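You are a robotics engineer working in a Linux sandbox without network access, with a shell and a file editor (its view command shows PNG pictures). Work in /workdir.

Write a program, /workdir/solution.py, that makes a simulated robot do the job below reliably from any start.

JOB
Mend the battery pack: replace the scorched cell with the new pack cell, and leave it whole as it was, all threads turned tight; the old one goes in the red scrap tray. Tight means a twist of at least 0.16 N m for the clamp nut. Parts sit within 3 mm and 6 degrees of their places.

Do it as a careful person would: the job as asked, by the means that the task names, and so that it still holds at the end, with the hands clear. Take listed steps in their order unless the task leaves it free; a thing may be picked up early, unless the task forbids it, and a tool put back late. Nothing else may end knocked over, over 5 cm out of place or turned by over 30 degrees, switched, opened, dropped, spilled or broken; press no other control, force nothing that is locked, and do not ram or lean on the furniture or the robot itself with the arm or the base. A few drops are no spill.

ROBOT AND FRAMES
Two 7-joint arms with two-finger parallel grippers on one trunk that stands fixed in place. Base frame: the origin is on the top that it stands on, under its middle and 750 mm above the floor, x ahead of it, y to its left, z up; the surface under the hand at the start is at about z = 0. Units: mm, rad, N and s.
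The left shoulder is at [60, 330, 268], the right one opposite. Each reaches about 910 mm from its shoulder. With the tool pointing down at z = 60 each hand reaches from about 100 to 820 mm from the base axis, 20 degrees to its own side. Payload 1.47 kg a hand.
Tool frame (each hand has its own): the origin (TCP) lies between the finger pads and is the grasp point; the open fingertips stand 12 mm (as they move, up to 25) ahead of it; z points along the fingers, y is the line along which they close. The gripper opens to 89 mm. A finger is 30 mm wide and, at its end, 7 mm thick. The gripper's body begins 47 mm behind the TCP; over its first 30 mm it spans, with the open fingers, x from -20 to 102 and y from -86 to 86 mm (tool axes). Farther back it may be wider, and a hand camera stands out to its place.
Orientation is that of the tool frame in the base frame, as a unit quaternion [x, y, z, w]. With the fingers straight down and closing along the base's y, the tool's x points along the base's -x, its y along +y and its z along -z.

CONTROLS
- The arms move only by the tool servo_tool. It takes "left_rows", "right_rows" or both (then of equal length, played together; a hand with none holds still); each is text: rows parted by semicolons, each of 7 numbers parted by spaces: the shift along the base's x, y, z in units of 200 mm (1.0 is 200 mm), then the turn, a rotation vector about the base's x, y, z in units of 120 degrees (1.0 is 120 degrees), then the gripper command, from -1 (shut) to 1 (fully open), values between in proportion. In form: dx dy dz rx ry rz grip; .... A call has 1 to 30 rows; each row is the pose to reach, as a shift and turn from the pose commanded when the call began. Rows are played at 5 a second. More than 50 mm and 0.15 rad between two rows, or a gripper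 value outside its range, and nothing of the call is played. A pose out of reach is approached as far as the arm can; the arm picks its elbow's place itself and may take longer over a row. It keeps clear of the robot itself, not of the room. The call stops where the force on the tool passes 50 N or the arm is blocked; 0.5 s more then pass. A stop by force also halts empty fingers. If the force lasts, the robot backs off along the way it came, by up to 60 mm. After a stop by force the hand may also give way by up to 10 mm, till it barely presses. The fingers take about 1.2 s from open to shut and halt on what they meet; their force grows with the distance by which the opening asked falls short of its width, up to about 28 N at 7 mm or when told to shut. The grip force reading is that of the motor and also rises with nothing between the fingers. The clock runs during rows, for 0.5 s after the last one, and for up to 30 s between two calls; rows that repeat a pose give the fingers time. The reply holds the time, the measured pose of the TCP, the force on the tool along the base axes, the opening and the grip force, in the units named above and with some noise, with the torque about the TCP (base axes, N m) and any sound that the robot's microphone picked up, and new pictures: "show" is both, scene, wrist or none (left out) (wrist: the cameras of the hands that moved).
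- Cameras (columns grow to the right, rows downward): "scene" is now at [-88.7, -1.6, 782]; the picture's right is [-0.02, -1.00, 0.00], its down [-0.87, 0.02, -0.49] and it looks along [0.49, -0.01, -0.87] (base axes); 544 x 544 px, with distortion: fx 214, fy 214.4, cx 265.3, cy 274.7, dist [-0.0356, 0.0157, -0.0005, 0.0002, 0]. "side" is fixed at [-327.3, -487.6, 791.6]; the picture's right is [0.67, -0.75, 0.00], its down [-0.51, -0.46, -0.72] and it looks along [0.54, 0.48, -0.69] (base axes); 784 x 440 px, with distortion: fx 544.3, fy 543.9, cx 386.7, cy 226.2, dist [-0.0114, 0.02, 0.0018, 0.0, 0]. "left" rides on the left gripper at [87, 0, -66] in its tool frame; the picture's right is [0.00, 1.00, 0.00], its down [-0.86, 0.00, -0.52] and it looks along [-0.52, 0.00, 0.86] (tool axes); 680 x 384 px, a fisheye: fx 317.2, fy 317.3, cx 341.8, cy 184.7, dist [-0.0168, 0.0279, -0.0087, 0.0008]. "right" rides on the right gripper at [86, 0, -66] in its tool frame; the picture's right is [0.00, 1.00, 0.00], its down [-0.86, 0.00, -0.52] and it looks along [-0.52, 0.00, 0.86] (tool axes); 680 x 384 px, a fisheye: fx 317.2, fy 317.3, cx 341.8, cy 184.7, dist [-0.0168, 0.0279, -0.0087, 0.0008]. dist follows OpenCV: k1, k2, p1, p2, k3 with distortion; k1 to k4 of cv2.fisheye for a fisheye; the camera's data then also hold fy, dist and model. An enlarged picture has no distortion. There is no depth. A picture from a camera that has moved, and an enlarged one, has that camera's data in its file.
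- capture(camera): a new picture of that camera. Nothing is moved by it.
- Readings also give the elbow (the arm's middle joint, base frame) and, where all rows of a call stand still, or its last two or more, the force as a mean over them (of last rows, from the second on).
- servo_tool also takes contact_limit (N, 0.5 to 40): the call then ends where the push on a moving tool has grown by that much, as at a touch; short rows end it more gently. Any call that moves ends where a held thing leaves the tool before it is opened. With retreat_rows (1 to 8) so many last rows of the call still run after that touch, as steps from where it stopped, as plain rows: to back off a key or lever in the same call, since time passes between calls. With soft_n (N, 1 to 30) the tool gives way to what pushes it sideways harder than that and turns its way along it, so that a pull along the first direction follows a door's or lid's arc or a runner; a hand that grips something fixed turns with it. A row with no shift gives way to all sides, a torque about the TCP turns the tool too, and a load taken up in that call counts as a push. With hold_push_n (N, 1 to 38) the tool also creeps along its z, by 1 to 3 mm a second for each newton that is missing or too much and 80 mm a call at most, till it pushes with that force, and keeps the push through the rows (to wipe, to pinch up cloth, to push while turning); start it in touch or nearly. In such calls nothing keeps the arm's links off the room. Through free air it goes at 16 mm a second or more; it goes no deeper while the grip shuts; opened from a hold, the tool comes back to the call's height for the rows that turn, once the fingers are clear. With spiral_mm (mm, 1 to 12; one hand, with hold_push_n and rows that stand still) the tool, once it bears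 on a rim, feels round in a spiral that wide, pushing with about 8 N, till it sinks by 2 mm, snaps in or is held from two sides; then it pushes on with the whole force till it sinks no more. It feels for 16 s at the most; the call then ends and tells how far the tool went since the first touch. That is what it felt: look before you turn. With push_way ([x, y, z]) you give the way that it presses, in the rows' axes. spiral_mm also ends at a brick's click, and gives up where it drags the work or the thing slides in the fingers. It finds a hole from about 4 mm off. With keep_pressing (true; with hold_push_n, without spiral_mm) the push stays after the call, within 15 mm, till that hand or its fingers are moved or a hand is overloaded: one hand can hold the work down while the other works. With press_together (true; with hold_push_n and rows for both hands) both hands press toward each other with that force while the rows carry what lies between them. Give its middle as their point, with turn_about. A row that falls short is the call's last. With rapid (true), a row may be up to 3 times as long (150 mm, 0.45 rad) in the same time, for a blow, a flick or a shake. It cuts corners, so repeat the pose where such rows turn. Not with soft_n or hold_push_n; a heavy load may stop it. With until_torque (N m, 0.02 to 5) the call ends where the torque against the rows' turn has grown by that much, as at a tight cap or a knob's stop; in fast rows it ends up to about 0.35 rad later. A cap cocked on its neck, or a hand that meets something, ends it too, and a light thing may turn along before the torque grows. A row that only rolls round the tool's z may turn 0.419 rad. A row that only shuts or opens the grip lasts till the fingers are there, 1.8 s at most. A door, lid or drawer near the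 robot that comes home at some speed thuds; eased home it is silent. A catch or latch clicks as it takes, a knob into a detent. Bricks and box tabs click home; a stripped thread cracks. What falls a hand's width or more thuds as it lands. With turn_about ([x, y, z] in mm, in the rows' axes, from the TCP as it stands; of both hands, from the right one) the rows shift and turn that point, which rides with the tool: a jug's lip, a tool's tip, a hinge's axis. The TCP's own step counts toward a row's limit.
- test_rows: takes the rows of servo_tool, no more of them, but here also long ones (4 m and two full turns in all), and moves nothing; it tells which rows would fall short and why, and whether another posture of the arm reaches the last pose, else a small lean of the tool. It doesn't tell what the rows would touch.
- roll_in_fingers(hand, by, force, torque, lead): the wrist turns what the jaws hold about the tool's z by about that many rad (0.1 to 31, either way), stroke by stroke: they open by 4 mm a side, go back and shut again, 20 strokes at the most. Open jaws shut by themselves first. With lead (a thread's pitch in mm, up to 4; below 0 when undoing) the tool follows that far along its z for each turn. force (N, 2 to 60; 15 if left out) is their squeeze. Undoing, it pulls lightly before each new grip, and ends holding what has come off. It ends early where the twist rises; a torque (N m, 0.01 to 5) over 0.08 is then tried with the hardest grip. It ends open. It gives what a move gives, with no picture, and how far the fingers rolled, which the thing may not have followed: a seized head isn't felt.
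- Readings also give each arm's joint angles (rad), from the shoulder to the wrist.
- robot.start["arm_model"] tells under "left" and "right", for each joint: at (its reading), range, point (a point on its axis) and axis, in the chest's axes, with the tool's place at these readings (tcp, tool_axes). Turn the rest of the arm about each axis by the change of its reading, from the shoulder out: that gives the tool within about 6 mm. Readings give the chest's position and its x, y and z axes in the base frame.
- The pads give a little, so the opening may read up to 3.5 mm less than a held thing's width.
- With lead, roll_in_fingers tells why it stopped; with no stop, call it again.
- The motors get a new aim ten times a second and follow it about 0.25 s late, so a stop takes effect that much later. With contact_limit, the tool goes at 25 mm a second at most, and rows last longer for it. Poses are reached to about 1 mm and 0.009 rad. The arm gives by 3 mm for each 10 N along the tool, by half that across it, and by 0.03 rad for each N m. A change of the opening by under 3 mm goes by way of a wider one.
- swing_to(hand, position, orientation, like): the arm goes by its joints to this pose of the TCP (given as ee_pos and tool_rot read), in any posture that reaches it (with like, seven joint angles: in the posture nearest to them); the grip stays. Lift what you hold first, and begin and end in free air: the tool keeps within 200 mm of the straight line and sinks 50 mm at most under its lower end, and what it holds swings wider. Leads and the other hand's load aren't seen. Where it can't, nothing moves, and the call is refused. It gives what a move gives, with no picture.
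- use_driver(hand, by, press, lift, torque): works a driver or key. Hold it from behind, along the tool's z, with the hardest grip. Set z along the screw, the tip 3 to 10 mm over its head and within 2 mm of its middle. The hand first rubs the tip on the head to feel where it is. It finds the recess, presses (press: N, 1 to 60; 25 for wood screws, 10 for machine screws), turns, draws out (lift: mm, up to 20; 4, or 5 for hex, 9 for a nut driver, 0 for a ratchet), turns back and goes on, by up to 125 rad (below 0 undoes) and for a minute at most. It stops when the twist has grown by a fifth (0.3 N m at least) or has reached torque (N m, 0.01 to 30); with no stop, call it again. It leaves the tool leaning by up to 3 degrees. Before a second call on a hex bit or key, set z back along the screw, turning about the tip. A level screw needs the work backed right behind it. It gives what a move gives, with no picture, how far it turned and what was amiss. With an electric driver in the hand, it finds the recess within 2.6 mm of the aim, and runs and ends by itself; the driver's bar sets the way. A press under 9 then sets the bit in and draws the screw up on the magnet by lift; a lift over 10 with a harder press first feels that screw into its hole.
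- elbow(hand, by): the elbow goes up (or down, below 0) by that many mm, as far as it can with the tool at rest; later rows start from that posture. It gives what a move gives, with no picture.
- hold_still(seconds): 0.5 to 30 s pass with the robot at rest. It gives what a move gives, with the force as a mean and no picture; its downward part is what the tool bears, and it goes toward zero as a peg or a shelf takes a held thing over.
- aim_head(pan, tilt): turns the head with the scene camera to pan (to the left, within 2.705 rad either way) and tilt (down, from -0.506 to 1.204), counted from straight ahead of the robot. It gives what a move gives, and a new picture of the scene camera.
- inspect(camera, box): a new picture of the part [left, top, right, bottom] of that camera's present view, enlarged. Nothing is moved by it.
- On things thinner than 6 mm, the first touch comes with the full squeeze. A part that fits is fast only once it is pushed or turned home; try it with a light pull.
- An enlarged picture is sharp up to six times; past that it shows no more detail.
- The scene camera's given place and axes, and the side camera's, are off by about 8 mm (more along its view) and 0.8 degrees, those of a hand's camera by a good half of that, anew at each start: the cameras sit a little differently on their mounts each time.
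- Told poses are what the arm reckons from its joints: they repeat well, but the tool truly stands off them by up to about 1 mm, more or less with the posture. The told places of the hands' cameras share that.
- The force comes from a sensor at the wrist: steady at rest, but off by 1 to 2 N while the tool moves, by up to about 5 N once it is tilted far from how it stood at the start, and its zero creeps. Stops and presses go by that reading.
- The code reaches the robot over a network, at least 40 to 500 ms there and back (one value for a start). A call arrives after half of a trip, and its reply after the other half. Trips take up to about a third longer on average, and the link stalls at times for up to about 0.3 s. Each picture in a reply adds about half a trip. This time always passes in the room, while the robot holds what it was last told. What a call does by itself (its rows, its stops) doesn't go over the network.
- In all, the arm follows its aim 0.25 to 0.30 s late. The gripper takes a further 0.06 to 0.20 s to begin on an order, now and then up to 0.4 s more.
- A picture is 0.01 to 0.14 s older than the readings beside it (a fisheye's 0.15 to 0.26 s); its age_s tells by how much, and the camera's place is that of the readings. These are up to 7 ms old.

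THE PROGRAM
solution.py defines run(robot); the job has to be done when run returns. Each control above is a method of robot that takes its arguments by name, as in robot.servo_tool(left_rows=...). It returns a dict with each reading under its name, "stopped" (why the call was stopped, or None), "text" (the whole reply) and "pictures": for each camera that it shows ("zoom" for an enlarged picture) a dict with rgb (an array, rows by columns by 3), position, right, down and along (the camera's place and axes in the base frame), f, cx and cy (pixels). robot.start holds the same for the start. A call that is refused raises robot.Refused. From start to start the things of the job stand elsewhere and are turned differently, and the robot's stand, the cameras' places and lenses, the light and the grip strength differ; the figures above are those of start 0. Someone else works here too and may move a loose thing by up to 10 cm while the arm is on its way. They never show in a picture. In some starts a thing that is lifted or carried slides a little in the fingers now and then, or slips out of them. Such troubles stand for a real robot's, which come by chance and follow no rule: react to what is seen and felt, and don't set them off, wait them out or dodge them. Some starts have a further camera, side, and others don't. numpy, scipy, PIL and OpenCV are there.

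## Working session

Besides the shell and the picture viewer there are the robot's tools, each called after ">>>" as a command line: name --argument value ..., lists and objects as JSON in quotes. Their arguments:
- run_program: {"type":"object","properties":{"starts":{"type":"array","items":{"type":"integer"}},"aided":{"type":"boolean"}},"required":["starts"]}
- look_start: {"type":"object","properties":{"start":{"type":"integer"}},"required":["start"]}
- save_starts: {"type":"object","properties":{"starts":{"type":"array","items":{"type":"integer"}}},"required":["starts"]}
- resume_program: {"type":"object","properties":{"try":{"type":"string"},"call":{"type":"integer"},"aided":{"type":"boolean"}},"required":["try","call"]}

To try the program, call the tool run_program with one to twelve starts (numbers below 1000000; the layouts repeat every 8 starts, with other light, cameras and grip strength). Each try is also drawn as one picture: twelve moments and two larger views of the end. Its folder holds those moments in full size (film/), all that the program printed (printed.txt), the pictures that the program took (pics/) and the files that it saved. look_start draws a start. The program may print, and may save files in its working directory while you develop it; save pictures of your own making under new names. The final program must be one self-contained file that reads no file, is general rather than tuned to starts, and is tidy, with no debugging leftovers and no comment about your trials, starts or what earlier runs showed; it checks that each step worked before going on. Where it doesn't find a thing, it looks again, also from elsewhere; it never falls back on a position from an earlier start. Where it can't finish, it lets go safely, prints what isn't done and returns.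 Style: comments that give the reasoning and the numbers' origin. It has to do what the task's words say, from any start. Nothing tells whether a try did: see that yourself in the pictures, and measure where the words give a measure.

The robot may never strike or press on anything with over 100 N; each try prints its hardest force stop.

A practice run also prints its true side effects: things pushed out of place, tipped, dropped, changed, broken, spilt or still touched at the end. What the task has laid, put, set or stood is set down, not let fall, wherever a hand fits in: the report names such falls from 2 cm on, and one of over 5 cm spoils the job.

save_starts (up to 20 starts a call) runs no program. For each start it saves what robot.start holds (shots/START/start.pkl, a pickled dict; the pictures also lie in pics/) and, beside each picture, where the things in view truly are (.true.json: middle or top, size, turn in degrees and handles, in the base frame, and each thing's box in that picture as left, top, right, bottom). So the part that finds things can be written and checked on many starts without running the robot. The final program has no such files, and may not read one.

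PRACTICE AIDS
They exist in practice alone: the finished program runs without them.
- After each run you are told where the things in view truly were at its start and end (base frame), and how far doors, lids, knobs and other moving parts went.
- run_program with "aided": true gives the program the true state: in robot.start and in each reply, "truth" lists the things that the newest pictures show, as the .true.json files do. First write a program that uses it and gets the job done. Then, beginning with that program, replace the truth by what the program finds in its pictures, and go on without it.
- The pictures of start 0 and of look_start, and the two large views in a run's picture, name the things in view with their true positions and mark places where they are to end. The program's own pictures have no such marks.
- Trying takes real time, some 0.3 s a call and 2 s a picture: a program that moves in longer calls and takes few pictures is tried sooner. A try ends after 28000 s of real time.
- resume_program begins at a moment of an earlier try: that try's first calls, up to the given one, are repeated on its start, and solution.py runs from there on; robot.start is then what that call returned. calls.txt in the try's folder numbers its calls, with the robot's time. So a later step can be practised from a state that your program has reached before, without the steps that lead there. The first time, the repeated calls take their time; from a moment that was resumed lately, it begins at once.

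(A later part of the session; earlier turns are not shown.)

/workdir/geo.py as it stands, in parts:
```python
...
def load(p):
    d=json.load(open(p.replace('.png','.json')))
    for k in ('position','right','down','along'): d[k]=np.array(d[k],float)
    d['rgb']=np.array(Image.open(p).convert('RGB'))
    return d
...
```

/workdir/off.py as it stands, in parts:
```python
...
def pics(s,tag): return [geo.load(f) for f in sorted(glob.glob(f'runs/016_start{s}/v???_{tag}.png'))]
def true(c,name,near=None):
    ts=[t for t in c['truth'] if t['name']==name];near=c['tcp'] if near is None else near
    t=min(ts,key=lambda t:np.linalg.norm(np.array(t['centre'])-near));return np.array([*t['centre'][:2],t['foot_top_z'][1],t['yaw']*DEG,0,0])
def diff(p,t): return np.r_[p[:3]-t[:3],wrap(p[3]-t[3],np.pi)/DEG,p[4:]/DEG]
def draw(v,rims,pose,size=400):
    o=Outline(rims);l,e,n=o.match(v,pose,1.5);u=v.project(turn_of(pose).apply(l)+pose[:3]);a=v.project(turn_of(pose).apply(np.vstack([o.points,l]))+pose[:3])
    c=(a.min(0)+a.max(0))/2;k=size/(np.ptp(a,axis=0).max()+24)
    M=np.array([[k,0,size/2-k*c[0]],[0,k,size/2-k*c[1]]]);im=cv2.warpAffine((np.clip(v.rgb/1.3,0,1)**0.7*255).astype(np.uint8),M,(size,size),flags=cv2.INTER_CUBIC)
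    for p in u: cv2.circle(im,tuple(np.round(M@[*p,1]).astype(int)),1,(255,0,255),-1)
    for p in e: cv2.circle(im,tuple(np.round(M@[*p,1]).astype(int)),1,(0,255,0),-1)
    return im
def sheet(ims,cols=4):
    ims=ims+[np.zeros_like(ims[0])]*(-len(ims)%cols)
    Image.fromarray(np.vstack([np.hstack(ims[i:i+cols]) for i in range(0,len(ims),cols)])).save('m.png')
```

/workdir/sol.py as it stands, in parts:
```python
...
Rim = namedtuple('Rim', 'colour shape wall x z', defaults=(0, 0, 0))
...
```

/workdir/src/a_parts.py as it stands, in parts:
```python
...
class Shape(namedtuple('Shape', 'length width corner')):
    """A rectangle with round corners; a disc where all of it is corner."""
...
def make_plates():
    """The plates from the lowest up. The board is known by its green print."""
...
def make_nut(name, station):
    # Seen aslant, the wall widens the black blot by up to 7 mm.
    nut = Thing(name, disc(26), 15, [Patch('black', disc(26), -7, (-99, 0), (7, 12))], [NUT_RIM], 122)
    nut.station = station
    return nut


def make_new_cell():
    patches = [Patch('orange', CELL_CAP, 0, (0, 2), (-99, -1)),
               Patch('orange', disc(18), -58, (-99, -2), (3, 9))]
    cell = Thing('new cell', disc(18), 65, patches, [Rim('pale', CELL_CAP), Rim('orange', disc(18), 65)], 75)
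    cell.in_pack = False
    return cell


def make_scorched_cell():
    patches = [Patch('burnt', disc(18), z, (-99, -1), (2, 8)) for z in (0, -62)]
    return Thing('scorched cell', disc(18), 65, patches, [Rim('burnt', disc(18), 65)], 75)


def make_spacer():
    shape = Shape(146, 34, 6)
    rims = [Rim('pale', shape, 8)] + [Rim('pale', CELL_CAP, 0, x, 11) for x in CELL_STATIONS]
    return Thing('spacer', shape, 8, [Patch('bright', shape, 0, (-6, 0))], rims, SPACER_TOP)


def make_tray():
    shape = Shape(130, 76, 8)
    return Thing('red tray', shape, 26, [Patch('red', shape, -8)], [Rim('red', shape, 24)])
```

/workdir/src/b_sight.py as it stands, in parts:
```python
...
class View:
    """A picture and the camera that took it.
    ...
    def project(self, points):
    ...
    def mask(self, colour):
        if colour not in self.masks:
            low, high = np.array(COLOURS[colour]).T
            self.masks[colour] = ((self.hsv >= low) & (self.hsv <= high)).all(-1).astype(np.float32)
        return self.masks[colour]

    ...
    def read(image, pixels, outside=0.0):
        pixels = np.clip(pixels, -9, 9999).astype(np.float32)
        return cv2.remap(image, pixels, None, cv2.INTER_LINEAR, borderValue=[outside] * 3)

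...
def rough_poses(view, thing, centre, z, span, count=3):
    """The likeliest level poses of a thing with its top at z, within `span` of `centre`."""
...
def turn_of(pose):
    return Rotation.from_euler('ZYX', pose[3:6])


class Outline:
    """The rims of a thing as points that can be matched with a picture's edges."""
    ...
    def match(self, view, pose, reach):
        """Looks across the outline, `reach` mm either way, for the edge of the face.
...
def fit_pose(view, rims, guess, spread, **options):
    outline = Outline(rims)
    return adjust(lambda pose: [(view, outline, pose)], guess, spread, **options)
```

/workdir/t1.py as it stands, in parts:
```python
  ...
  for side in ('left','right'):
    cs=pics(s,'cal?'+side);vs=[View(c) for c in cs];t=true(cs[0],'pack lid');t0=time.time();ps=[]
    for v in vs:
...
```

View /workdir/start0/pics/000_scene.png

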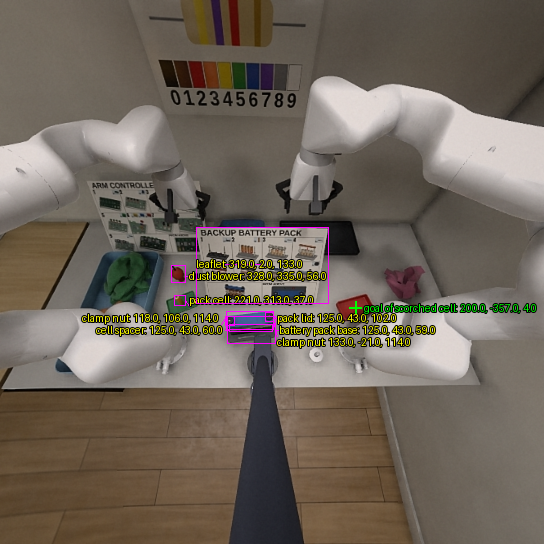

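View /workdir/start0/pics/000_side.png

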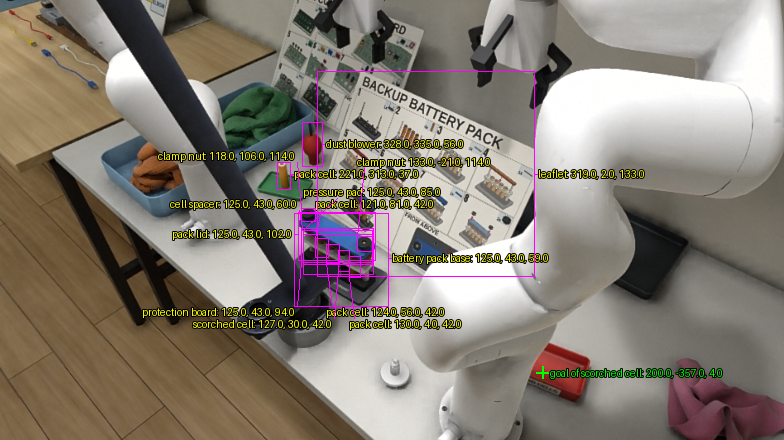

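```bash
cd /workdir && cat geo.py kin.py mont.py pr.sh && ls runs runs/016_start18 | head -150 && nproc && free -g
```

```text
import json, numpy as np, cv2
from PIL import Image
def load(p):
    d=json.load(open(p.replace('.png','.json')))
    for k in ('position','right','down','along'): d[k]=np.array(d[k],float)
    d['rgb']=np.array(Image.open(p).convert('RGB'))
    return d
def K(c): return np.array([[c['f'],0,c['cx']],[0,c.get('fy',c['f']),c['cy']],[0,0,1.]])
def ray(c,uv):
    uv=np.array(uv,float).reshape(-1,1,2)
    if c.get('model')=='fisheye': n=cv2.fisheye.undistortPoints(uv,K(c),np.array(c['dist'],float))
    else: n=cv2.undistortPoints(uv,K(c),np.array(c.get('dist',[0,0,0,0]),float))
    n=n.reshape(-1,2)
    d=n[:,:1]*c['right']+n[:,1:]*c['down']+c['along']
    return d/np.linalg.norm(d,axis=1,keepdims=True)
def onz(c,uv,z):
    d=ray(c,uv); return c['position']+d*((z-c['position'][2])/d[:,2:])
def proj(c,P):
    P=np.array(P,float).reshape(-1,3)-c['position']
    Q=np.stack([P@c['right'],P@c['down'],P@c['along']],1)
    if c.get('model')=='fisheye': return cv2.fisheye.projectPoints(Q.reshape(-1,1,3),np.zeros(3),np.zeros(3),K(c),np.array(c['dist'],float))[0].reshape(-1,2)
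    return cv2.projectPoints(Q,np.zeros(3),np.zeros(3),K(c),np.array(c.get('dist',[0,0,0,0]),float))[0].reshape(-1,2)
def tri(obs):
    A=np.zeros((3,3));b=np.zeros(3)
    for c,uv in obs:
        d=ray(c,uv)[0];M=np.eye(3)-np.outer(d,d);A+=M;b+=M@c['position']
    return np.linalg.solve(A,b)
import pickle, numpy as np
from scipy.spatial.transform import Rotation as Rot
M=pickle.load(open('shots/0/start.pkl','rb'))['arm_model']
def fk(side,q):
    m=M[side];R=np.eye(3);t=np.array([0,0,267.9]);pts=[]
    for a,p,d in zip(m['axis'],m['point'],np.array(q)-m['at']):
        p=np.array(p);pts.append(R@p+t)
        r=Rot.from_rotvec(np.array(a)/np.linalg.norm(a)*d).as_matrix()
        t=t+R@(p-r@p);R=R@r
    return R@m['tcp']+t,R@np.array(m['tool_axes']).T,np.array(pts)
import sys
from PIL import Image, ImageDraw
def mont(files,cols,out,scale=1):
    ims=[Image.open(f).convert('RGB') for f in files]
    ims=[m.resize((int(m.width*scale),int(m.height*scale)),Image.LANCZOS) for m in ims]
    w=max(m.width for m in ims);h=max(m.height for m in ims)
    W=Image.new('RGB',(w*cols,h*((len(ims)+cols-1)//cols)))
    for i,m in enumerate(ims):
        ImageDraw.Draw(m).text((3,3),'/'.join(files[i].split('/')[-3::2]),fill=(255,255,0))
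        W.paste(m,((i%cols)*w,(i//cols)*h))
    W.save(out)
if __name__=='__main__':
    mont(sys.argv[3:],int(sys.argv[1]),'m.png',float(sys.argv[2]))
d=${1:-$(ls -d runs/* | tail -1)}; echo $d; cat $d/printed.txt | sed 's/rerr \[[^]]*\]//; s/ q \[[^]]*\]//; s/  */ /g; s/None {}//; s/right p//; s/left p//' | cut -c1-200
runs:
002_start0
003_start0
004_start3
005_start0
006_start0
007_start1
008_start1
009_start3
010_start3
011_start3
012_start3
013_start3
014_start3
015_start3
016_start16
016_start17
016_start18
016_start19
016_start20
016_start21
016_start22
016_start23
017_start17

runs/016_start18:
calls.txt
film
film.png
pics
printed.txt
solution.py
v000_survey.json
v000_survey.png
v001_cal0left.json
v001_cal0left.png
v002_cal1left.json
v002_cal1left.png
v003_cal2left.json
v003_cal2left.png
v004_cal3left.json
v004_cal3left.png
v005_cal4left.json
v005_cal4left.png
v006_cal0right.json
v006_cal0right.png
v007_cal1right.json
v007_cal1right.png
v008_cal2right.json
v008_cal2right.png
v009_cal3right.json
v009_cal3right.png
v010_cal4right.json
v010_cal4right.png
v011_nuts0.json
v011_nuts0.png
v012_held_nut.json
v012_held_nut.png
v013_heldz_nut.json
v013_heldz_nut.png
v014_carried_nut.json
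v014_carried_nut.png
v015_parked_nut.json
v015_parked_nut.png
v016_nuts1.json
v016_nuts1.png
v017_held_nut.json
v017_held_nut.png
v018_heldz_nut.json
v018_heldz_nut.png
v019_carried_nut.json
v019_carried_nut.png
v020_parked_nut.json
v020_parked_nut.png
v021_top_lid.json
v021_top_lid.png
v022_held_lid.json
v022_held_lid.png
v023_carried_lid.json
v023_carried_lid.png
v024_parked_lid.json
v024_parked_lid.png
v025_top_board.json
v025_top_board.png
v026_held_board.json
v026_held_board.png
v027_carried_board.json
v027_carried_board.png
v028_parked_board.json
v028_parked_board.png
v029_top_pad.json
v029_top_pad.png
v030_held_pad.json
v030_held_pad.png
v031_carried_pad.json
v031_carried_pad.png
v032_parked_pad.json
v032_parked_pad.png
v033_top_bar.json
v033_top_bar.png
v034_held_bar.json
v034_held_bar.png
v035_carried_bar.json
v035_carried_bar.png
v036_parked_bar.json
v036_parked_bar.png
v037_top_cells.json
v037_top_cells.png
v038_near_cells.json
v038_near_cells.png
v039_held_old.json
v039_held_old.png
v040_carried_old.json
v040_carried_old.png
v041_parked_old.json
v041_parked_old.png
v042_survey2.json
v042_survey2.png
v043_new.json
v043_new.png
v044_new.json
v044_new.png
v045_held_new.json
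v045_held_new.png
v046_heldz_new.json
v046_heldz_new.png
v047_hole.json
v047_hole.png
v048_over_new.json
v048_over_new.png
v049_overz_new.json
v049_overz_new.png
v050_done_new.json
v050_done_new.png
v051_fetch_bar.json
v051_fetch_bar.png
v052_fetch_bar.json
v052_fetch_bar.png
v053_held_bar.json
v053_held_bar.png
v054_beside_bar.json
v054_beside_bar.png
v055_over_bar.json
v055_over_bar.png
v056_done_bar.json
v056_done_bar.png
v057_fetch_pad.json
v057_fetch_pad.png
v058_fetch_pad.json
v058_fetch_pad.png
2
               total        used        free      shared  buff/cache   available
Mem:               3           0           3           0           0           3
Swap:              0           0           0
```

```bash
cd /workdir && d=runs/016_start18 && python3 mont.py 3 0.75 $d/v000_survey.png $d/v006_cal0right.png $d/v007_cal1right.png $d/v008_cal2right.png $d/v012_held_nut.png $d/v015_parked_nut.png $d/v021_top_lid.png $d/v022_held_lid.png $d/v025_top_board.png $d/v028_parked_board.png $d/v029_top_pad.png $d/v033_top_bar.png $d/v034_held_bar.png $d/v037_top_cells.png $d/v038_near_cells.png
```

```text
(no output)
```

View /workdir/m.png

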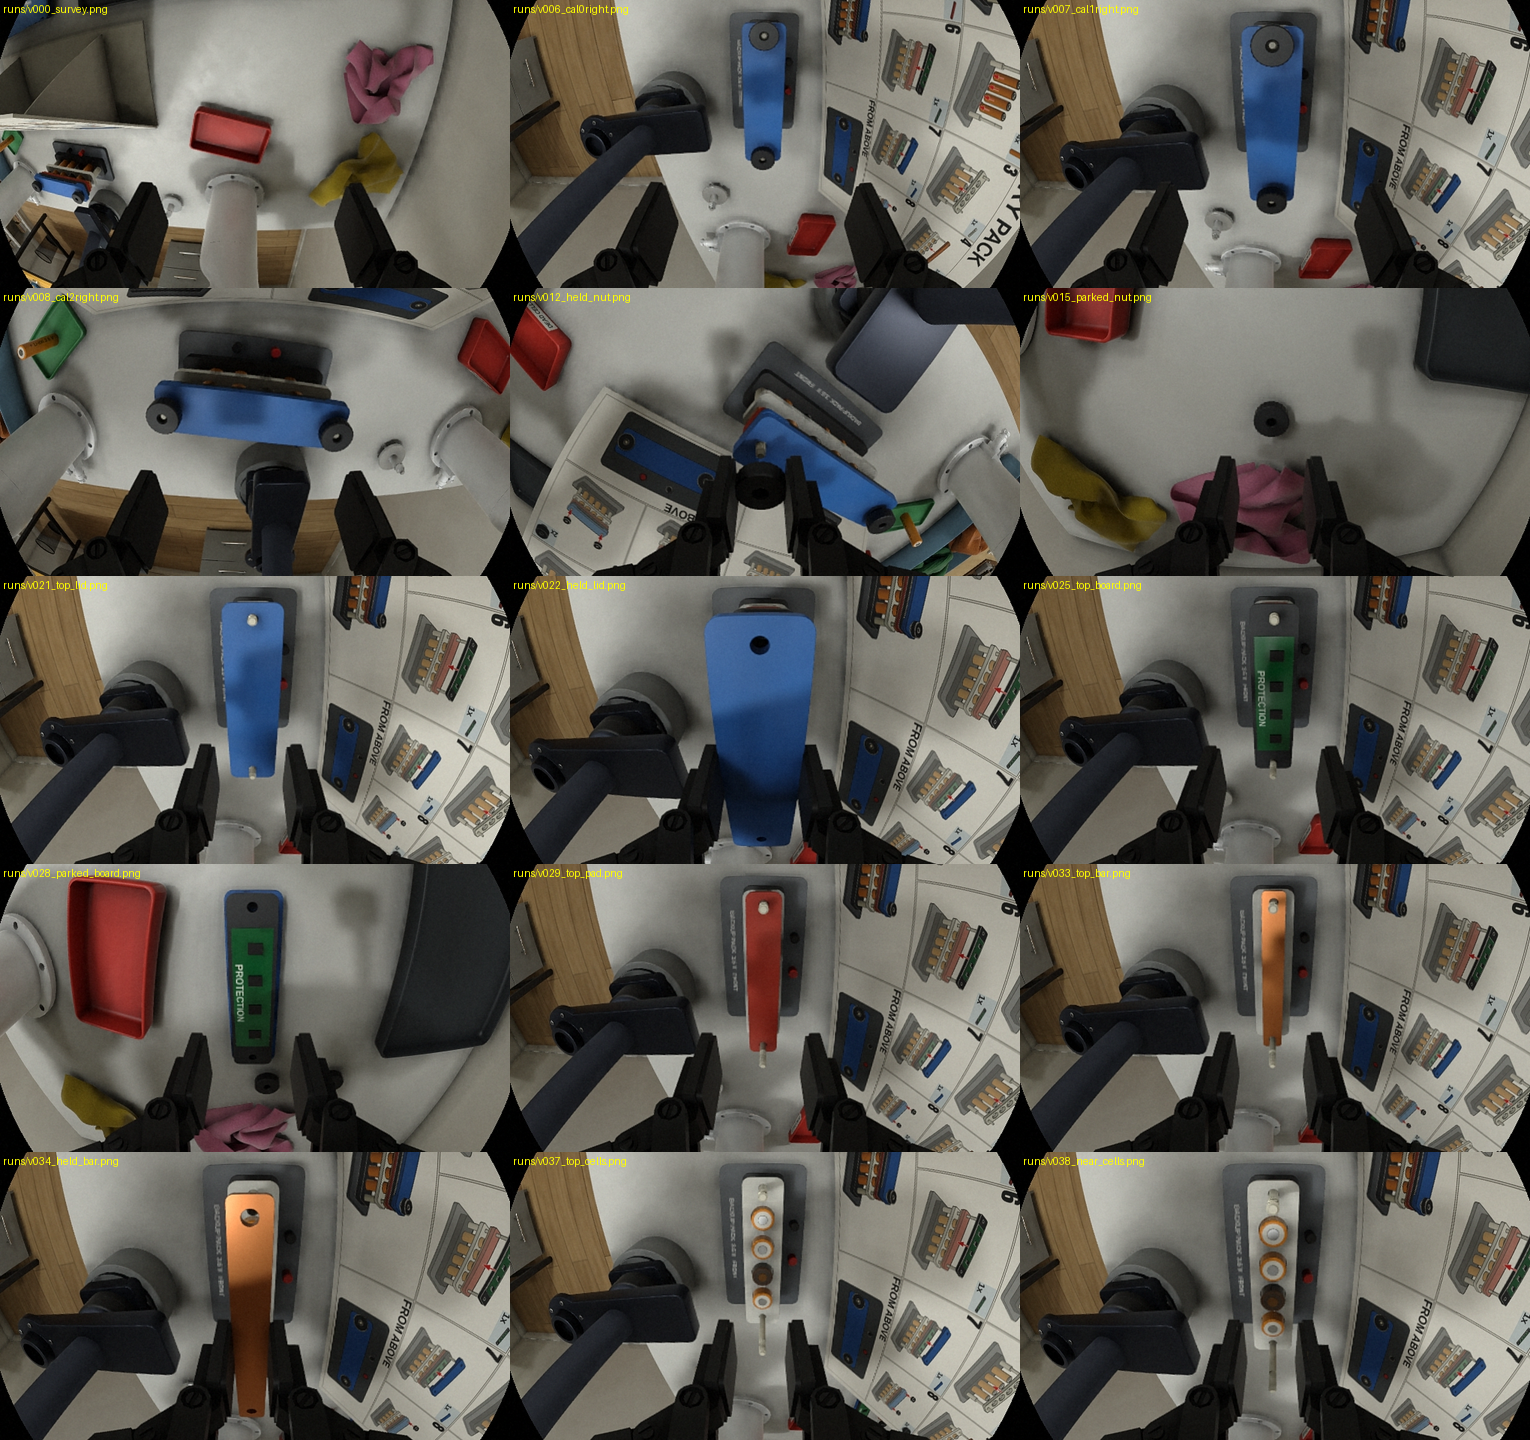

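```bash
cd /workdir && python3 - <<'E'
import json,glob
for s in (0,1,3,4,5,6,7,8,9):
    seen={}
    for f in glob.glob(f'shots/{s}/**/*.true.json',recursive=True):
        d=json.load(open(f))
        for t in (d if isinstance(d,list) else d.get('things',[])):
            seen[t['name']]=t
    print(s,[(k[:8],[round(x) for x in t.get('centre',t.get('top'))],round(t.get('yaw',0))) for k,t in seen.items() if k in('leaflet','battery pack base','red scrap tray','dust blower')], seen['leaflet'].get('size'))
print(list(seen))
E
ls runs/016_start18/pics | head -8; python3 mont.py 4 0.7 $(for s in 16 18 19 20 21 23; do ls runs/016_start$s/pics/*scene.png | head -2 | tail -1; done) runs/016_start2{1,3}/v000_survey.png
```

```text
0 [('battery ', [125, 43, 59], -83), ('red scra', [200, -357, 4], -75), ('dust blo', [328, 335, 56], -85), ('leaflet', [319, 2, 133], -90)] [420.0, 193.0, 265.0]
1 [('battery ', [131, 45, 59], -83), ('red scra', [189, -347, 4], -124), ('leaflet', [318, 15, 133], -90), ('dust blo', [328, 335, 56], -85)] [420.0, 193.0, 265.0]
3 [('battery ', [108, -10, 59], -89), ('red scra', [204, -347, 4], -64), ('leaflet', [301, -9, 133], -89)] [420.0, 193.0, 265.0]
4 [('battery ', [136, 47, 59], -99), ('red scra', [183, -311, 4], -97), ('leaflet', [547, 445, 133], -90), ('dust blo', [328, 335, 56], -85)] [420.0, 193.0, 265.0]
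5 [('battery ', [143, 35, 59], -93), ('red scra', [225, -331, 4], -59), ('dust blo', [328, 335, 56], -85), ('leaflet', [318, 15, 133], -90)] [420.0, 193.0, 265.0]
6 [('battery ', [131, 42, 59], -96), ('red scra', [200, -299, 4], -116), ('leaflet', [318, 15, 133], -90), ('dust blo', [328, 335, 56], -85)] [420.0, 193.0, 265.0]
7 [('battery ', [125, 14, 59], -82), ('red scra', [223, -371, 4], -105), ('leaflet', [318, 15, 133], -90)] [420.0, 193.0, 265.0]
8 [('battery ', [125, 43, 59], -83), ('red scra', [200, -357, 4], -75), ('leaflet', [319, 2, 133], -90), ('dust blo', [328, 335, 56], -85)] [420.0, 193.0, 265.0]
9 [('battery ', [131, 45, 59], -83), ('red scra', [189, -347, 4], -124), ('leaflet', [318, 15, 133], -90), ('dust blo', [328, 335, 56], -85)] [420.0, 193.0, 265.0]
['battery pack base', 'pack cell', 'cell spacer', 'copper bus bar', 'pressure pad', 'protection board', 'pack lid', 'clamp nut', 'scorched cell', 'red scrap tray', 'leaflet', 'dust blower']
000_left.json
000_left.png
000_right.json
000_right.png
000_scene.json
000_scene.png
000_side.json
000_side.png
```

View /workdir/m.png

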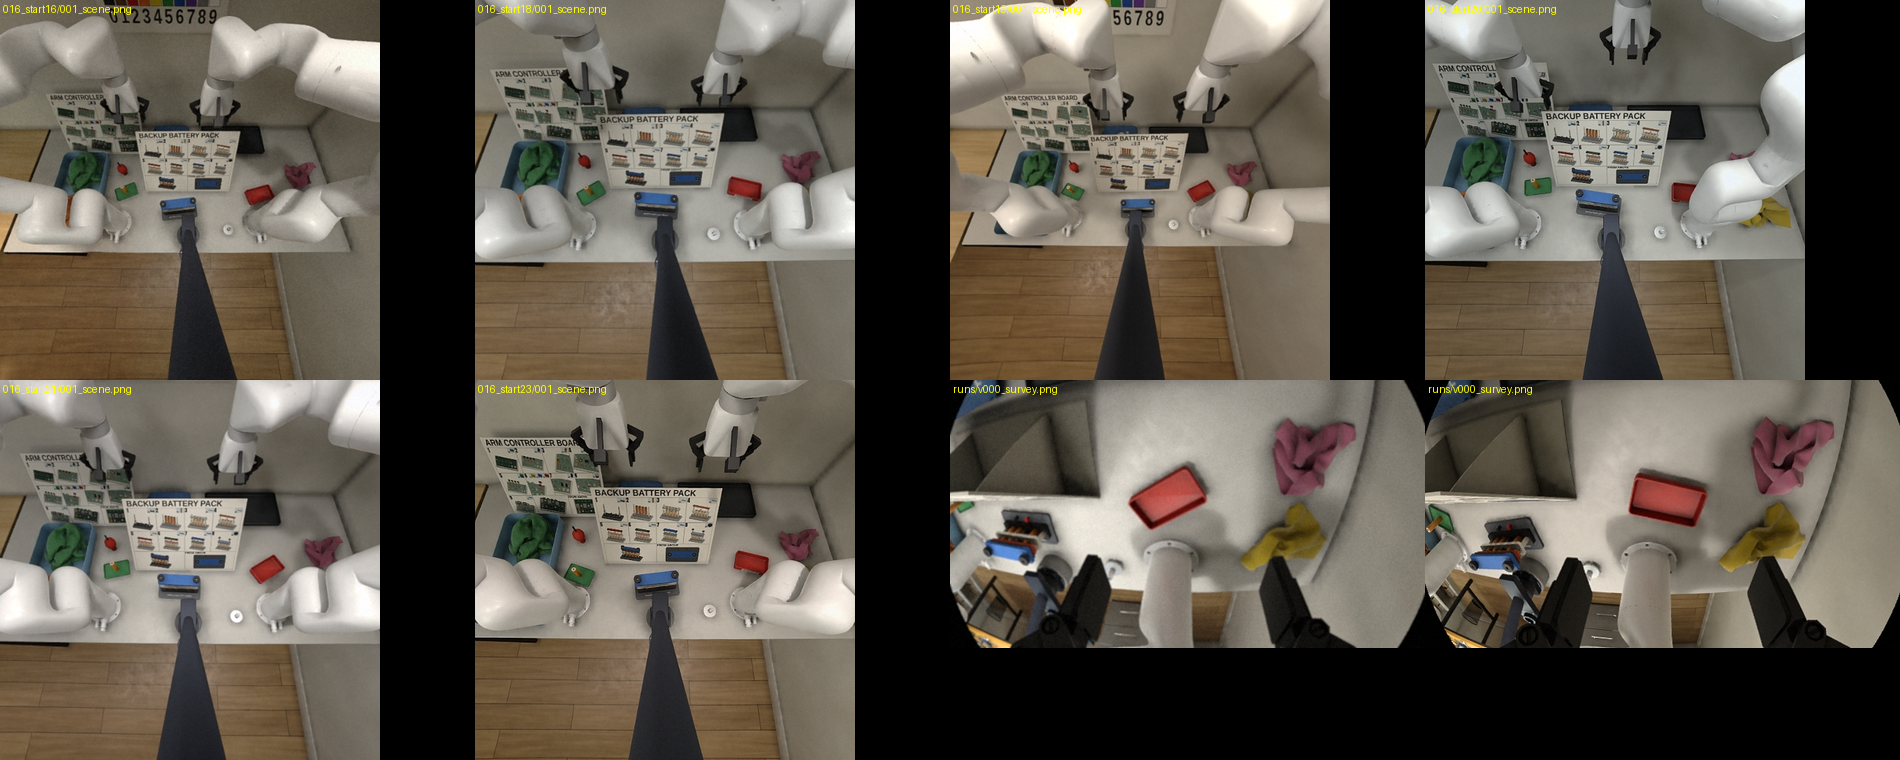

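```bash
cd /workdir && cat > t2.py <<'E'
from off import *
LEAF={0:(319,2),1:(318,15),3:(301,-9),5:(318,15),6:(318,15),7:(318,15)}
for s in (16,19,21,23):
    c=pics(s,'cal0right')[0];c2=pics(s,'cal0left')[0]
    lx,ly=LEAF[s%8]
    for c in (pics(s,'cal0right')[0],geo.load(f'runs/016_start{s}/pics/001_scene.png')):
        v=View(c)
        a,b=np.mgrid[0:110:1.,-200:0:1.]
        P=np.stack([lx-96.5+a*134/297,ly+b,a*265/297],-1)
        m=v.read(v.mask('blue'),v.project(P))>0.5
        m=cv2.morphologyEx(m.astype(np.uint8),cv2.MORPH_OPEN,np.ones((5,5)))
        n,l,st,ce=cv2.connectedComponentsWithStats(m);k=1+st[1:,4].argmax()
        hs=v.read(v.hsv,v.project(P))
        print(s,st[k],P[l==k].mean(0)-[lx,ly,0],np.median(hs[l==k],0))
E
python3 t2.py
```

```text
16 [  45   34  111   33 3027] [ -74.04 -100.22   44.41] [219.23   0.7    0.59]
16 [  41    7   96   40 3284] [ -83.85 -110.95   25.03] [218.33   0.63   0.57]
19 [  43   28  113   35 3061] [ -76.09 -101.01   40.35] [219.51   0.72   0.52]
19 [  50   36   90   32 2785] [ -73.23 -104.93   46.02] [218.96   0.63   0.58]
21 [  38   29  114   36 3205] [ -75.51 -106.02   41.5 ] [218.61   0.68   0.58]
21 [  39   13   97   33 2983] [ -83.4  -113.52   25.91] [218.02   0.63   0.6 ]
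23 [  45   39  113   32 2956] [-71.93 -99.01  48.59] [218.92   0.7    0.47]
23 [  54   51   99   34 3058] [-66.01 -98.64  60.29] [218.24   0.65   0.6 ]
```

```bash
cd /workdir && sed -i "s/cs=pics(s,'cal?'+side)/cs=pics(s,'cal[013]'+side)/" t1.py && python3 t1.py | cut -c1-170 && cat > t3.py <<'E'
from off import *
import pickle
FIX=pickle.load(open('fix.pkl','rb'))
bar,pad,board,lid=make_plates()
T={'lid':(lid,'pack lid'),'board':(board,'protection board'),'pad':(pad,'pressure pad'),'bar':(bar,'copper bus bar'),'cells':(make_spacer(),'cell spacer'),'nut':(make_nut('n',0),'clamp nut'),'new':(make_new_cell(),'pack cell'),'old':(make_scorched_cell(),'scorched cell'),'tray':(make_tray(),'red scrap tray')}
ims=[]
for arg in sys.argv[1:]:
    tag,_,k=arg.partition(':');k=k or tag.split('_')[-1];th,name=T[k];print(arg)
    for s in (16,18,19,20,21,23):
        for c in pics(s,tag):
            v=View(c,FIX[s,c['side']])
            try: t=true(c,name)
            except Exception as e: print('no truth');continue
            ps=rough_poses(v,th,t,t[2],30)
            if not ps: print('  ',s,'none');ims.append(draw(v,th.rims,t,300));continue
            p,q=fit_pose(v,th.rims,ps[0],[5,5,0,0 if th.round else .1,0,0])
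            print('  ',s,diff(ps[0],t)[[0,1]],diff(p,t)[[0,1] if th.round else [0,1,3]],'%.2f'%q,end='');ims.append(draw(v,th.rims,p,300))
    print()
sheet(ims[:36],6)
E
python3 t3.py top_lid top_board top_pad top_bar top_cells near_cells
```

```text
16 left [-0.14 -0.17  0.   -0.79] fix [-0.16  0.31  0.29] [-4.76 -2.77  0.45] q 0.54 first [-0.19  0.16  0.19] [-4.2  -2.91  0.68] 0.5s
     [ 0.09 -0.32  0.78 -0.06] [-0.04  0.14  0.45 -0.02] [-0.04 -0.18 -0.36  0.06]
16 right [ 0.42 -0.26  0.    0.04] fix [-0.35 -0.   -0.02] [ 1.02 -0.84 -0.62] q 0.48 first [-0.31  0.03  0.  ] [ 0.9  -0.62 -0.47] 0.3s
     [ 0.03  0.08  0.07 -0.06] [ 0.02 -0.19 -0.37 -0.12] [ 0.03 -0.13  0.22  0.1 ]
18 left [-0.88 -0.85  0.   -0.67] fix [-0.41  0.38  0.22] [ 0.8  -2.15 -0.75] q 0.57 first [-0.37  0.26  0.13] [ 1.2  -2.17 -0.69] 0.3s
     [ 0.01 -0.09 -0.29  0.11] [0.   0.11 0.21 0.  ] [-0.05  0.02 -0.24 -0.07]
[-3.95  0.55  0.62 -0.9   0.    0.  ] 0.5067567567567568
[-3.64  0.6   0.07 -0.76  0.    0.  ] 0.5405405405405406
[ 3.16  1.23  0.49 -0.71  0.    0.  ] 0.5405405405405406
18 right [-0.21  0.49  0.   -0.74] fix [0.16 0.28 0.1 ] [2.57 0.24 0.06] q 0.52 first [0.11 0.19 0.04] [2.87 0.05 0.01] 0.4s
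     [ 0.07  0.07  0.29 -0.05] [ 0.   -0.03 -0.24 -0.02] [-0.01 -0.05  0.25  0.06]
19 left [-0.48  0.43  0.    0.47] fix [0.01 0.32 0.17] [0.89 4.5  3.51] q 0.58 first [-0.02  0.23  0.11] [1.26 4.42 3.46] 0.3s
     [ 0.02  0.06 -0.31  0.  ] [-0.04  0.01 -0.05  0.06] [-0.    0.06  0.15 -0.06]
19 right [-0.25  0.34  0.    0.59] fix [-0.09  0.01 -0.12] [5.39 2.92 0.77] q 0.55 first [-0.06  0.05 -0.09] [5.24 3.01 0.86] 0.3s
     [ 0.   -0.18 -0.46 -0.07] [-0.02 -0.06 -0.39  0.03] [ 0.03 -0.18  0.32  0.04]
20 left [-0.27 -0.38  0.   -0.02] fix [-0.22  0.01 -0.1 ] [ 4.23 -4.51 -2.15] q 0.56 first [-0.25  0.06 -0.06] [ 4.02 -4.56 -2.09] 0.3s
     [-0.04 -0.35  0.36  0.07] [ 0.05  0.37 -0.22  0.07] [ 0.01  0.06  0.11 -0.1 ]
20 right [ 0.03  0.16  0.   -0.24] fix [-0.22  0.11 -0.03] [ 4.67 -1.06  3.13] q 0.57 first [-0.19  0.11 -0.03] [ 4.64 -0.95  3.12] 0.3s
     [ 0.04  0.13  0.28 -0.09] [-0.01 -0.1  -0.   -0.01] [-0.03  0.04 -0.15  0.04]
21 left [-0.03  0.52  0.    0.14] fix [-0.18  0.32  0.2 ] [-0.01  2.43  1.26] q 0.59 first [-0.2   0.21  0.12] [0.39 2.36 1.26] 0.3s
     [-0.01 -0.08 -0.22  0.03] [-0.01  0.15 -0.09  0.02] [-0.03 -0.03  0.06 -0.04]
21 right [ 1.33  0.08  0.   -0.11] fix [-1.05 -0.15 -0.13] [ 2.81 -6.39 -5.41] q 0.45 first [-0.58 -0.1  -0.1 ] [ 2.56 -4.44 -4.83] 0.3s
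     [ 0.07  0.58  1.33 -0.05] [ 0.01 -0.32 -0.2  -0.08] [-0.03  0.08 -0.09  0.25]
23 left [-0.8   0.27  0.   -0.65] fix [-0.75 -0.06 -0.01] [-1.23  7.75  5.17] q 0.49 first [-0.45 -0.08 -0.02] [-1.11  8.81  5.41] 0.3s
     [-0.03 -0.09  0.06  0.05] [ 0.03 -0.07  0.36  0.08] [-0.08 -0.06 -0.05 -0.14]
23 right [-0.23 -0.    0.   -0.46] fix [-0.45  0.11  0.16] [-3.62 -3.53  1.93] q 0.58 first [-0.32  0.05  0.11] [-3.42 -3.    1.96] 0.3s
     [-0.07  0.24  0.53 -0.11] [ 0.04  0.01  0.06 -0.05] [-0.06  0.1  -0.21  0.07]
top_lid
   16 [0. 0.] [ 0.19  0.44 -0.06] 0.69   18 [0. 2.] [-0.22  0.27 -0.42] 0.71   19 [0. 0.] [-0.41  0.43  0.36] 0.85   20 [0. 0.] [-0.37 -0.49 -0.51] 0.70   21 [2. 0.] [ 1.39 -1.31 -0.72] 0.72   23 [0. 0.] [ 0.03 -0.23 -0.18] 0.67
top_board
   16 [0. 0.] [-0.09 -0.19 -0.68] 0.34   18 [0. 2.] [-0.14 -0.11  0.55] 0.35   19 [0. 0.] [-0.23 -0.25 -0.61] 0.38   20 [0. 0.] [-0.52 -0.35 -0.02] 0.36   21 [2. 0.] [ 1.92 -0.35  0.25] 0.22   23 [0. 0.] [-0.29 -0.89 -1.18] 0.37
top_pad
   16 [0. 0.] [0.06 0.38 1.03] 0.84   18 [0. 0.] [-0.17  0.13 -0.47] 0.81   19 [0. 0.] [-0.16  0.51  0.35] 0.83   20 [0. 0.] [ 0.19 -0.2  -0.09] 0.88   21 [2. 0.] [ 1.93 -0.22 -0.67] 0.64   23 [0. 0.] [-0.   -0.4  -0.07] 0.83
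top_bar
   16 [0. 0.] [ 0.04 -0.12  1.  ] 0.72   18 [0. 0.] [ 0.43  0.37 -0.64] 0.88   19 [0. 2.] [-0.06  0.35  0.21] 0.90   20 [0. 0.] [ 0.03 -0.37 -0.14] 0.83   21 [2. 0.] [ 2.21 -0.7  -0.64] 0.84   23 [0. 0.] [ 0.11 -0.79 -0.01] 0.91
top_cells
   16 [0. 0.] [-0.41  0.34  0.99] 0.49   18 [0. 0.] [ 0.12  0.84 -0.33] 0.67   19 [0. 0.] [-0.59  0.87  0.36] 0.61   20 [0. 0.] [-0.15 -0.09 -0.26] 0.70   21 [2. 2.] [ 2.35  0.68 -0.53] 0.48   23 [0. 0.] [-0.27 -0.13  0.09] 0.66
near_cells
   16 [0. 0.] [-0.24  0.5   0.93] 0.52   18 [0. 0.] [ 0.5   0.93 -0.37] 0.70   19 [0. 0.] [-0.61  0.82  0.49] 0.63   20 [0. 0.] [-0.23  0.32 -0.15] 0.67   21 [2. 0.] [ 2.41  0.38 -0.49] 0.51   23 [0. 0.] [-0.51  0.08  0.07] 0.72
```

View /workdir/m.png

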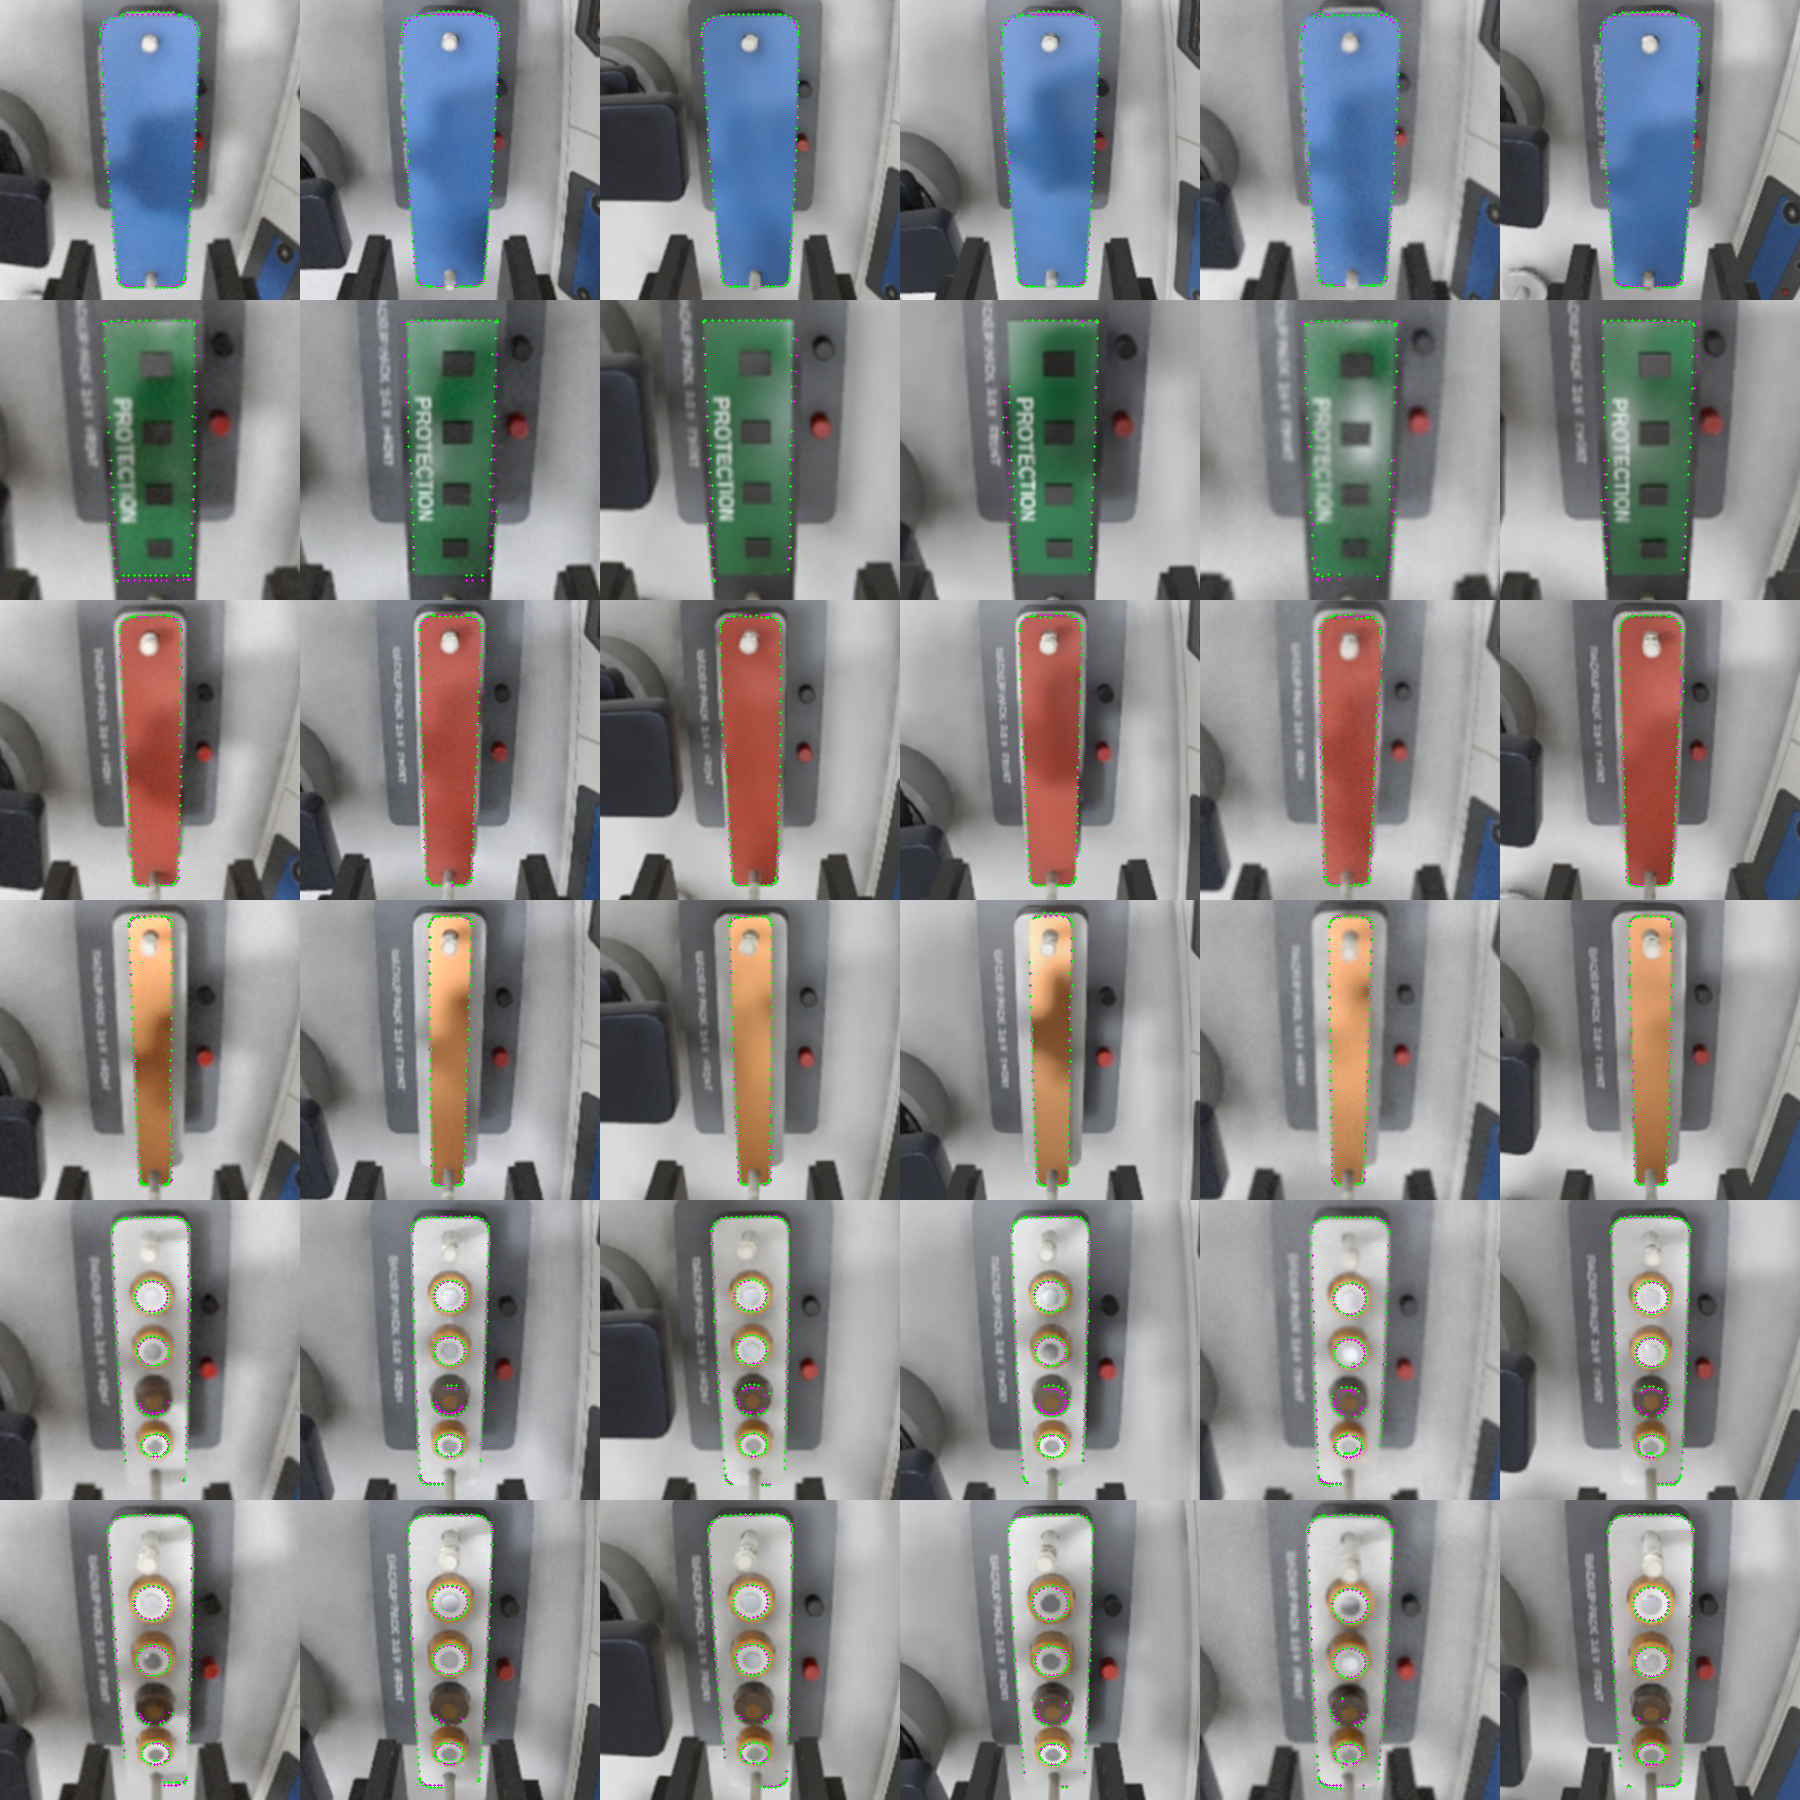

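```bash
cd /workdir && cat > t4.py <<'E'
from off import *
import pickle
FIX=pickle.load(open('fix.pkl','rb'))
# residual (mm, outward) of long and short sides
def resid(v,rims,p):
    o=Outline(rims);l,e,n=o.match(v,p,2.5);r=-np.sum((v.project(turn_of(p).apply(l)+p[:3])-e)*n,1);return l,r
for s in (16,18,19,23):
    for tag in ('top_board','held_board','fetch_board'):
        for c in pics(s,tag)[-1:]:
            v=View(c,FIX[s,'right']);t=true(c,'protection board');rims=[Rim('green',Shape(100.5,27.7,.5),z=.5)]
            p=rough_poses(v,make_plates()[2],t,t[2],20)[0];p,q=fit_pose(v,rims,p,[5,5,0,.1,0,0]);l,r=resid(v,rims,p)
            p2,q2=fit_pose(v,rims,p,[5,5,5,.1,0,0])
            print(s,tag,'end %.2f side %.2f q %.2f'%(np.mean(r[abs(l[:,0])>50.2]),np.median(r[abs(l[:,0])<45]),q),diff(p2,t)[:3])
    for tag in ('near_cells',):
        c=pics(s,tag)[0];v=View(c,FIX[s,'right']);t=true(c,'cell spacer');sp=make_spacer();p,q=fit_pose(v,sp.rims,t,[5,5,0,.1,0,0]);l,r=resid(v,sp.rims,p);print('cap',np.median(r[l[:,2]>5]),'spacer',np.median(r[l[:,2]<5]))
E
python3 t4.py; python3 t3.py parked_lid parked_bar parked_nut fetch_nut new survey:tray parked_old:old | cut -c1-420
```

```text
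16 top_board end -0.58 side 0.18 q 0.60 [ 0.07  0.22 -1.56]
16 held_board end -0.23 side 0.47 q 0.43 [-0.49  0.05 -1.19]
cap 0.4372377670320764 spacer 0.3153663370142768
18 top_board end -0.49 side 0.04 q 0.62 [-0.29  0.3  -1.76]
18 held_board end -0.57 side -0.15 q 0.59 [ 0.7   0.58 -1.59]
18 fetch_board end -0.53 side 0.07 q 0.68 [-0.08 -0.06 -1.49]
cap 0.32183916278458957 spacer 0.1844616094584518
19 top_board end -0.46 side 0.10 q 0.55 [-0.22  0.24 -1.82]
19 held_board end -0.67 side -0.01 q 0.56 [ 0.23 -0.12 -1.57]
19 fetch_board end -0.63 side 0.03 q 0.64 [-0.32 -0.33 -2.1 ]
cap 0.2911171584822404 spacer 0.21839273161886674
23 top_board end -0.48 side 0.53 q 0.42 [-1.   -0.8  -2.16]
23 held_board end -0.50 side 0.19 q 0.35 [-1.46  0.46 -1.16]
23 fetch_board end -0.44 side 0.08 q 0.70 [ 0.47  0.35 -1.29]
cap 0.2876535279178195 spacer 0.20062126684663567
parked_lid
   16 [0. 0.] [ 0.52 -0.86  0.16] 0.76   18 [0. 0.] [ 0.09  0.41 -0.4 ] 0.87   19 [0. 0.] [-0.11 -0.31  0.18] 0.88   20 [0. 0.] [ 0.35 -0.05 -0.35] 0.89   21 [0. 0.] [-0.08 -1.53 -0.82] 0.80   23 [0. 0.] [-0.16 -0.26  0.05] 0.82
parked_bar
   16 [0. 0.] [ 0.22 -0.17  0.73] 0.64   18 [0. 0.] [-0.46 -0.42 -0.36] 0.89   19 [0. 0.] [-0.14 -0.09  0.18] 0.85   20 [0. 2.] [ 0.15  0.43 -0.21] 0.81   21 [0. 0.] [-0.16 -0.55 -0.3 ] 0.60   23 [0. 0.] [-0.1   0.49 -0.05] 0.89
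parked_nut
   16 [ 0. -2.] [ 0.42 -3.17] 0.42   16 [ 0. -2.] [-0.17 -3.19] 0.38   18 [ 0. -4.] [-0.49 -2.68] 0.46   18 [ 0. -2.] [ 0.29 -3.11] 0.46   19 [ 0. -4.] [-0.27 -3.36] 0.46   19 [ 0. -2.] [-0.01 -2.91] 0.54   20 [ 0. -2.] [-0.01 -2.39] 0.46   20 [ 2. -2.] [ 0.5  -2.06] 0.46   21 [0. 0.] [ 0.14 -1.9 ] 0.50   21 [ 0. -4.] [ 0.32 -4.04] 0.46   23 [ 0. -2.] [-0.79 -2.97] 0.46   23 [ 0. -4.] [ 0.03 -3.3 ] 0.46
fetch_nut
   18 [ 0. -2.] [-0.5  -2.84] 0.50   18 [ 0. -4.] [-0.44 -3.87] 0.42   18 [ 0. -2.] [ 0.11 -2.81] 0.46   18 [ 0. -4.] [ 0.49 -3.57] 0.46   19 [ 0. -2.] [-0.46 -3.2 ] 0.50   19 [ 0. -4.] [-0.65 -4.21] 0.38   19 [ 0. -2.] [-0.36 -2.38] 0.46   19 [ 0. -4.] [-0.42 -3.15] 0.38   23 [ 0. -2.] [-0.33 -2.5 ] 0.50   23 [ 0. -4.] [-0.26 -4.29] 0.50   23 [ 0. -2.] [ 0.46 -3.2 ] 0.46   23 [ 0. -4.] [ 0.15 -4.45] 0.38
new
   18 [ 1. -1.] [-0.9  -0.76] 0.42   18 [ 0. -1.] [-0.82 -1.15] 0.48   19 [ 0. -1.] [-0.39 -0.1 ] 0.54   19 [0. 0.] [-0.75  0.09] 0.52   21 [1. 0.] [-0.15  0.66] 0.60   21 [1. 1.] [0.19 0.9 ] 0.67   23 [-1.  0.] [-1.71 -0.36] 0.42   23 [0. 0.] [-0.92 -0.11] 0.50
survey:tray
no truth
no truth
no truth
no truth
no truth
no truth

parked_old:old
   18 [-14.   2.] [-17.18   0.34] 0.04   19 [11. -7.] [12.38 -9.87] 0.33   21 [-18.   2.] [-18.49   2.96] 0.12   23 [26. -3.] [24.94 -3.03] 0.25
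```

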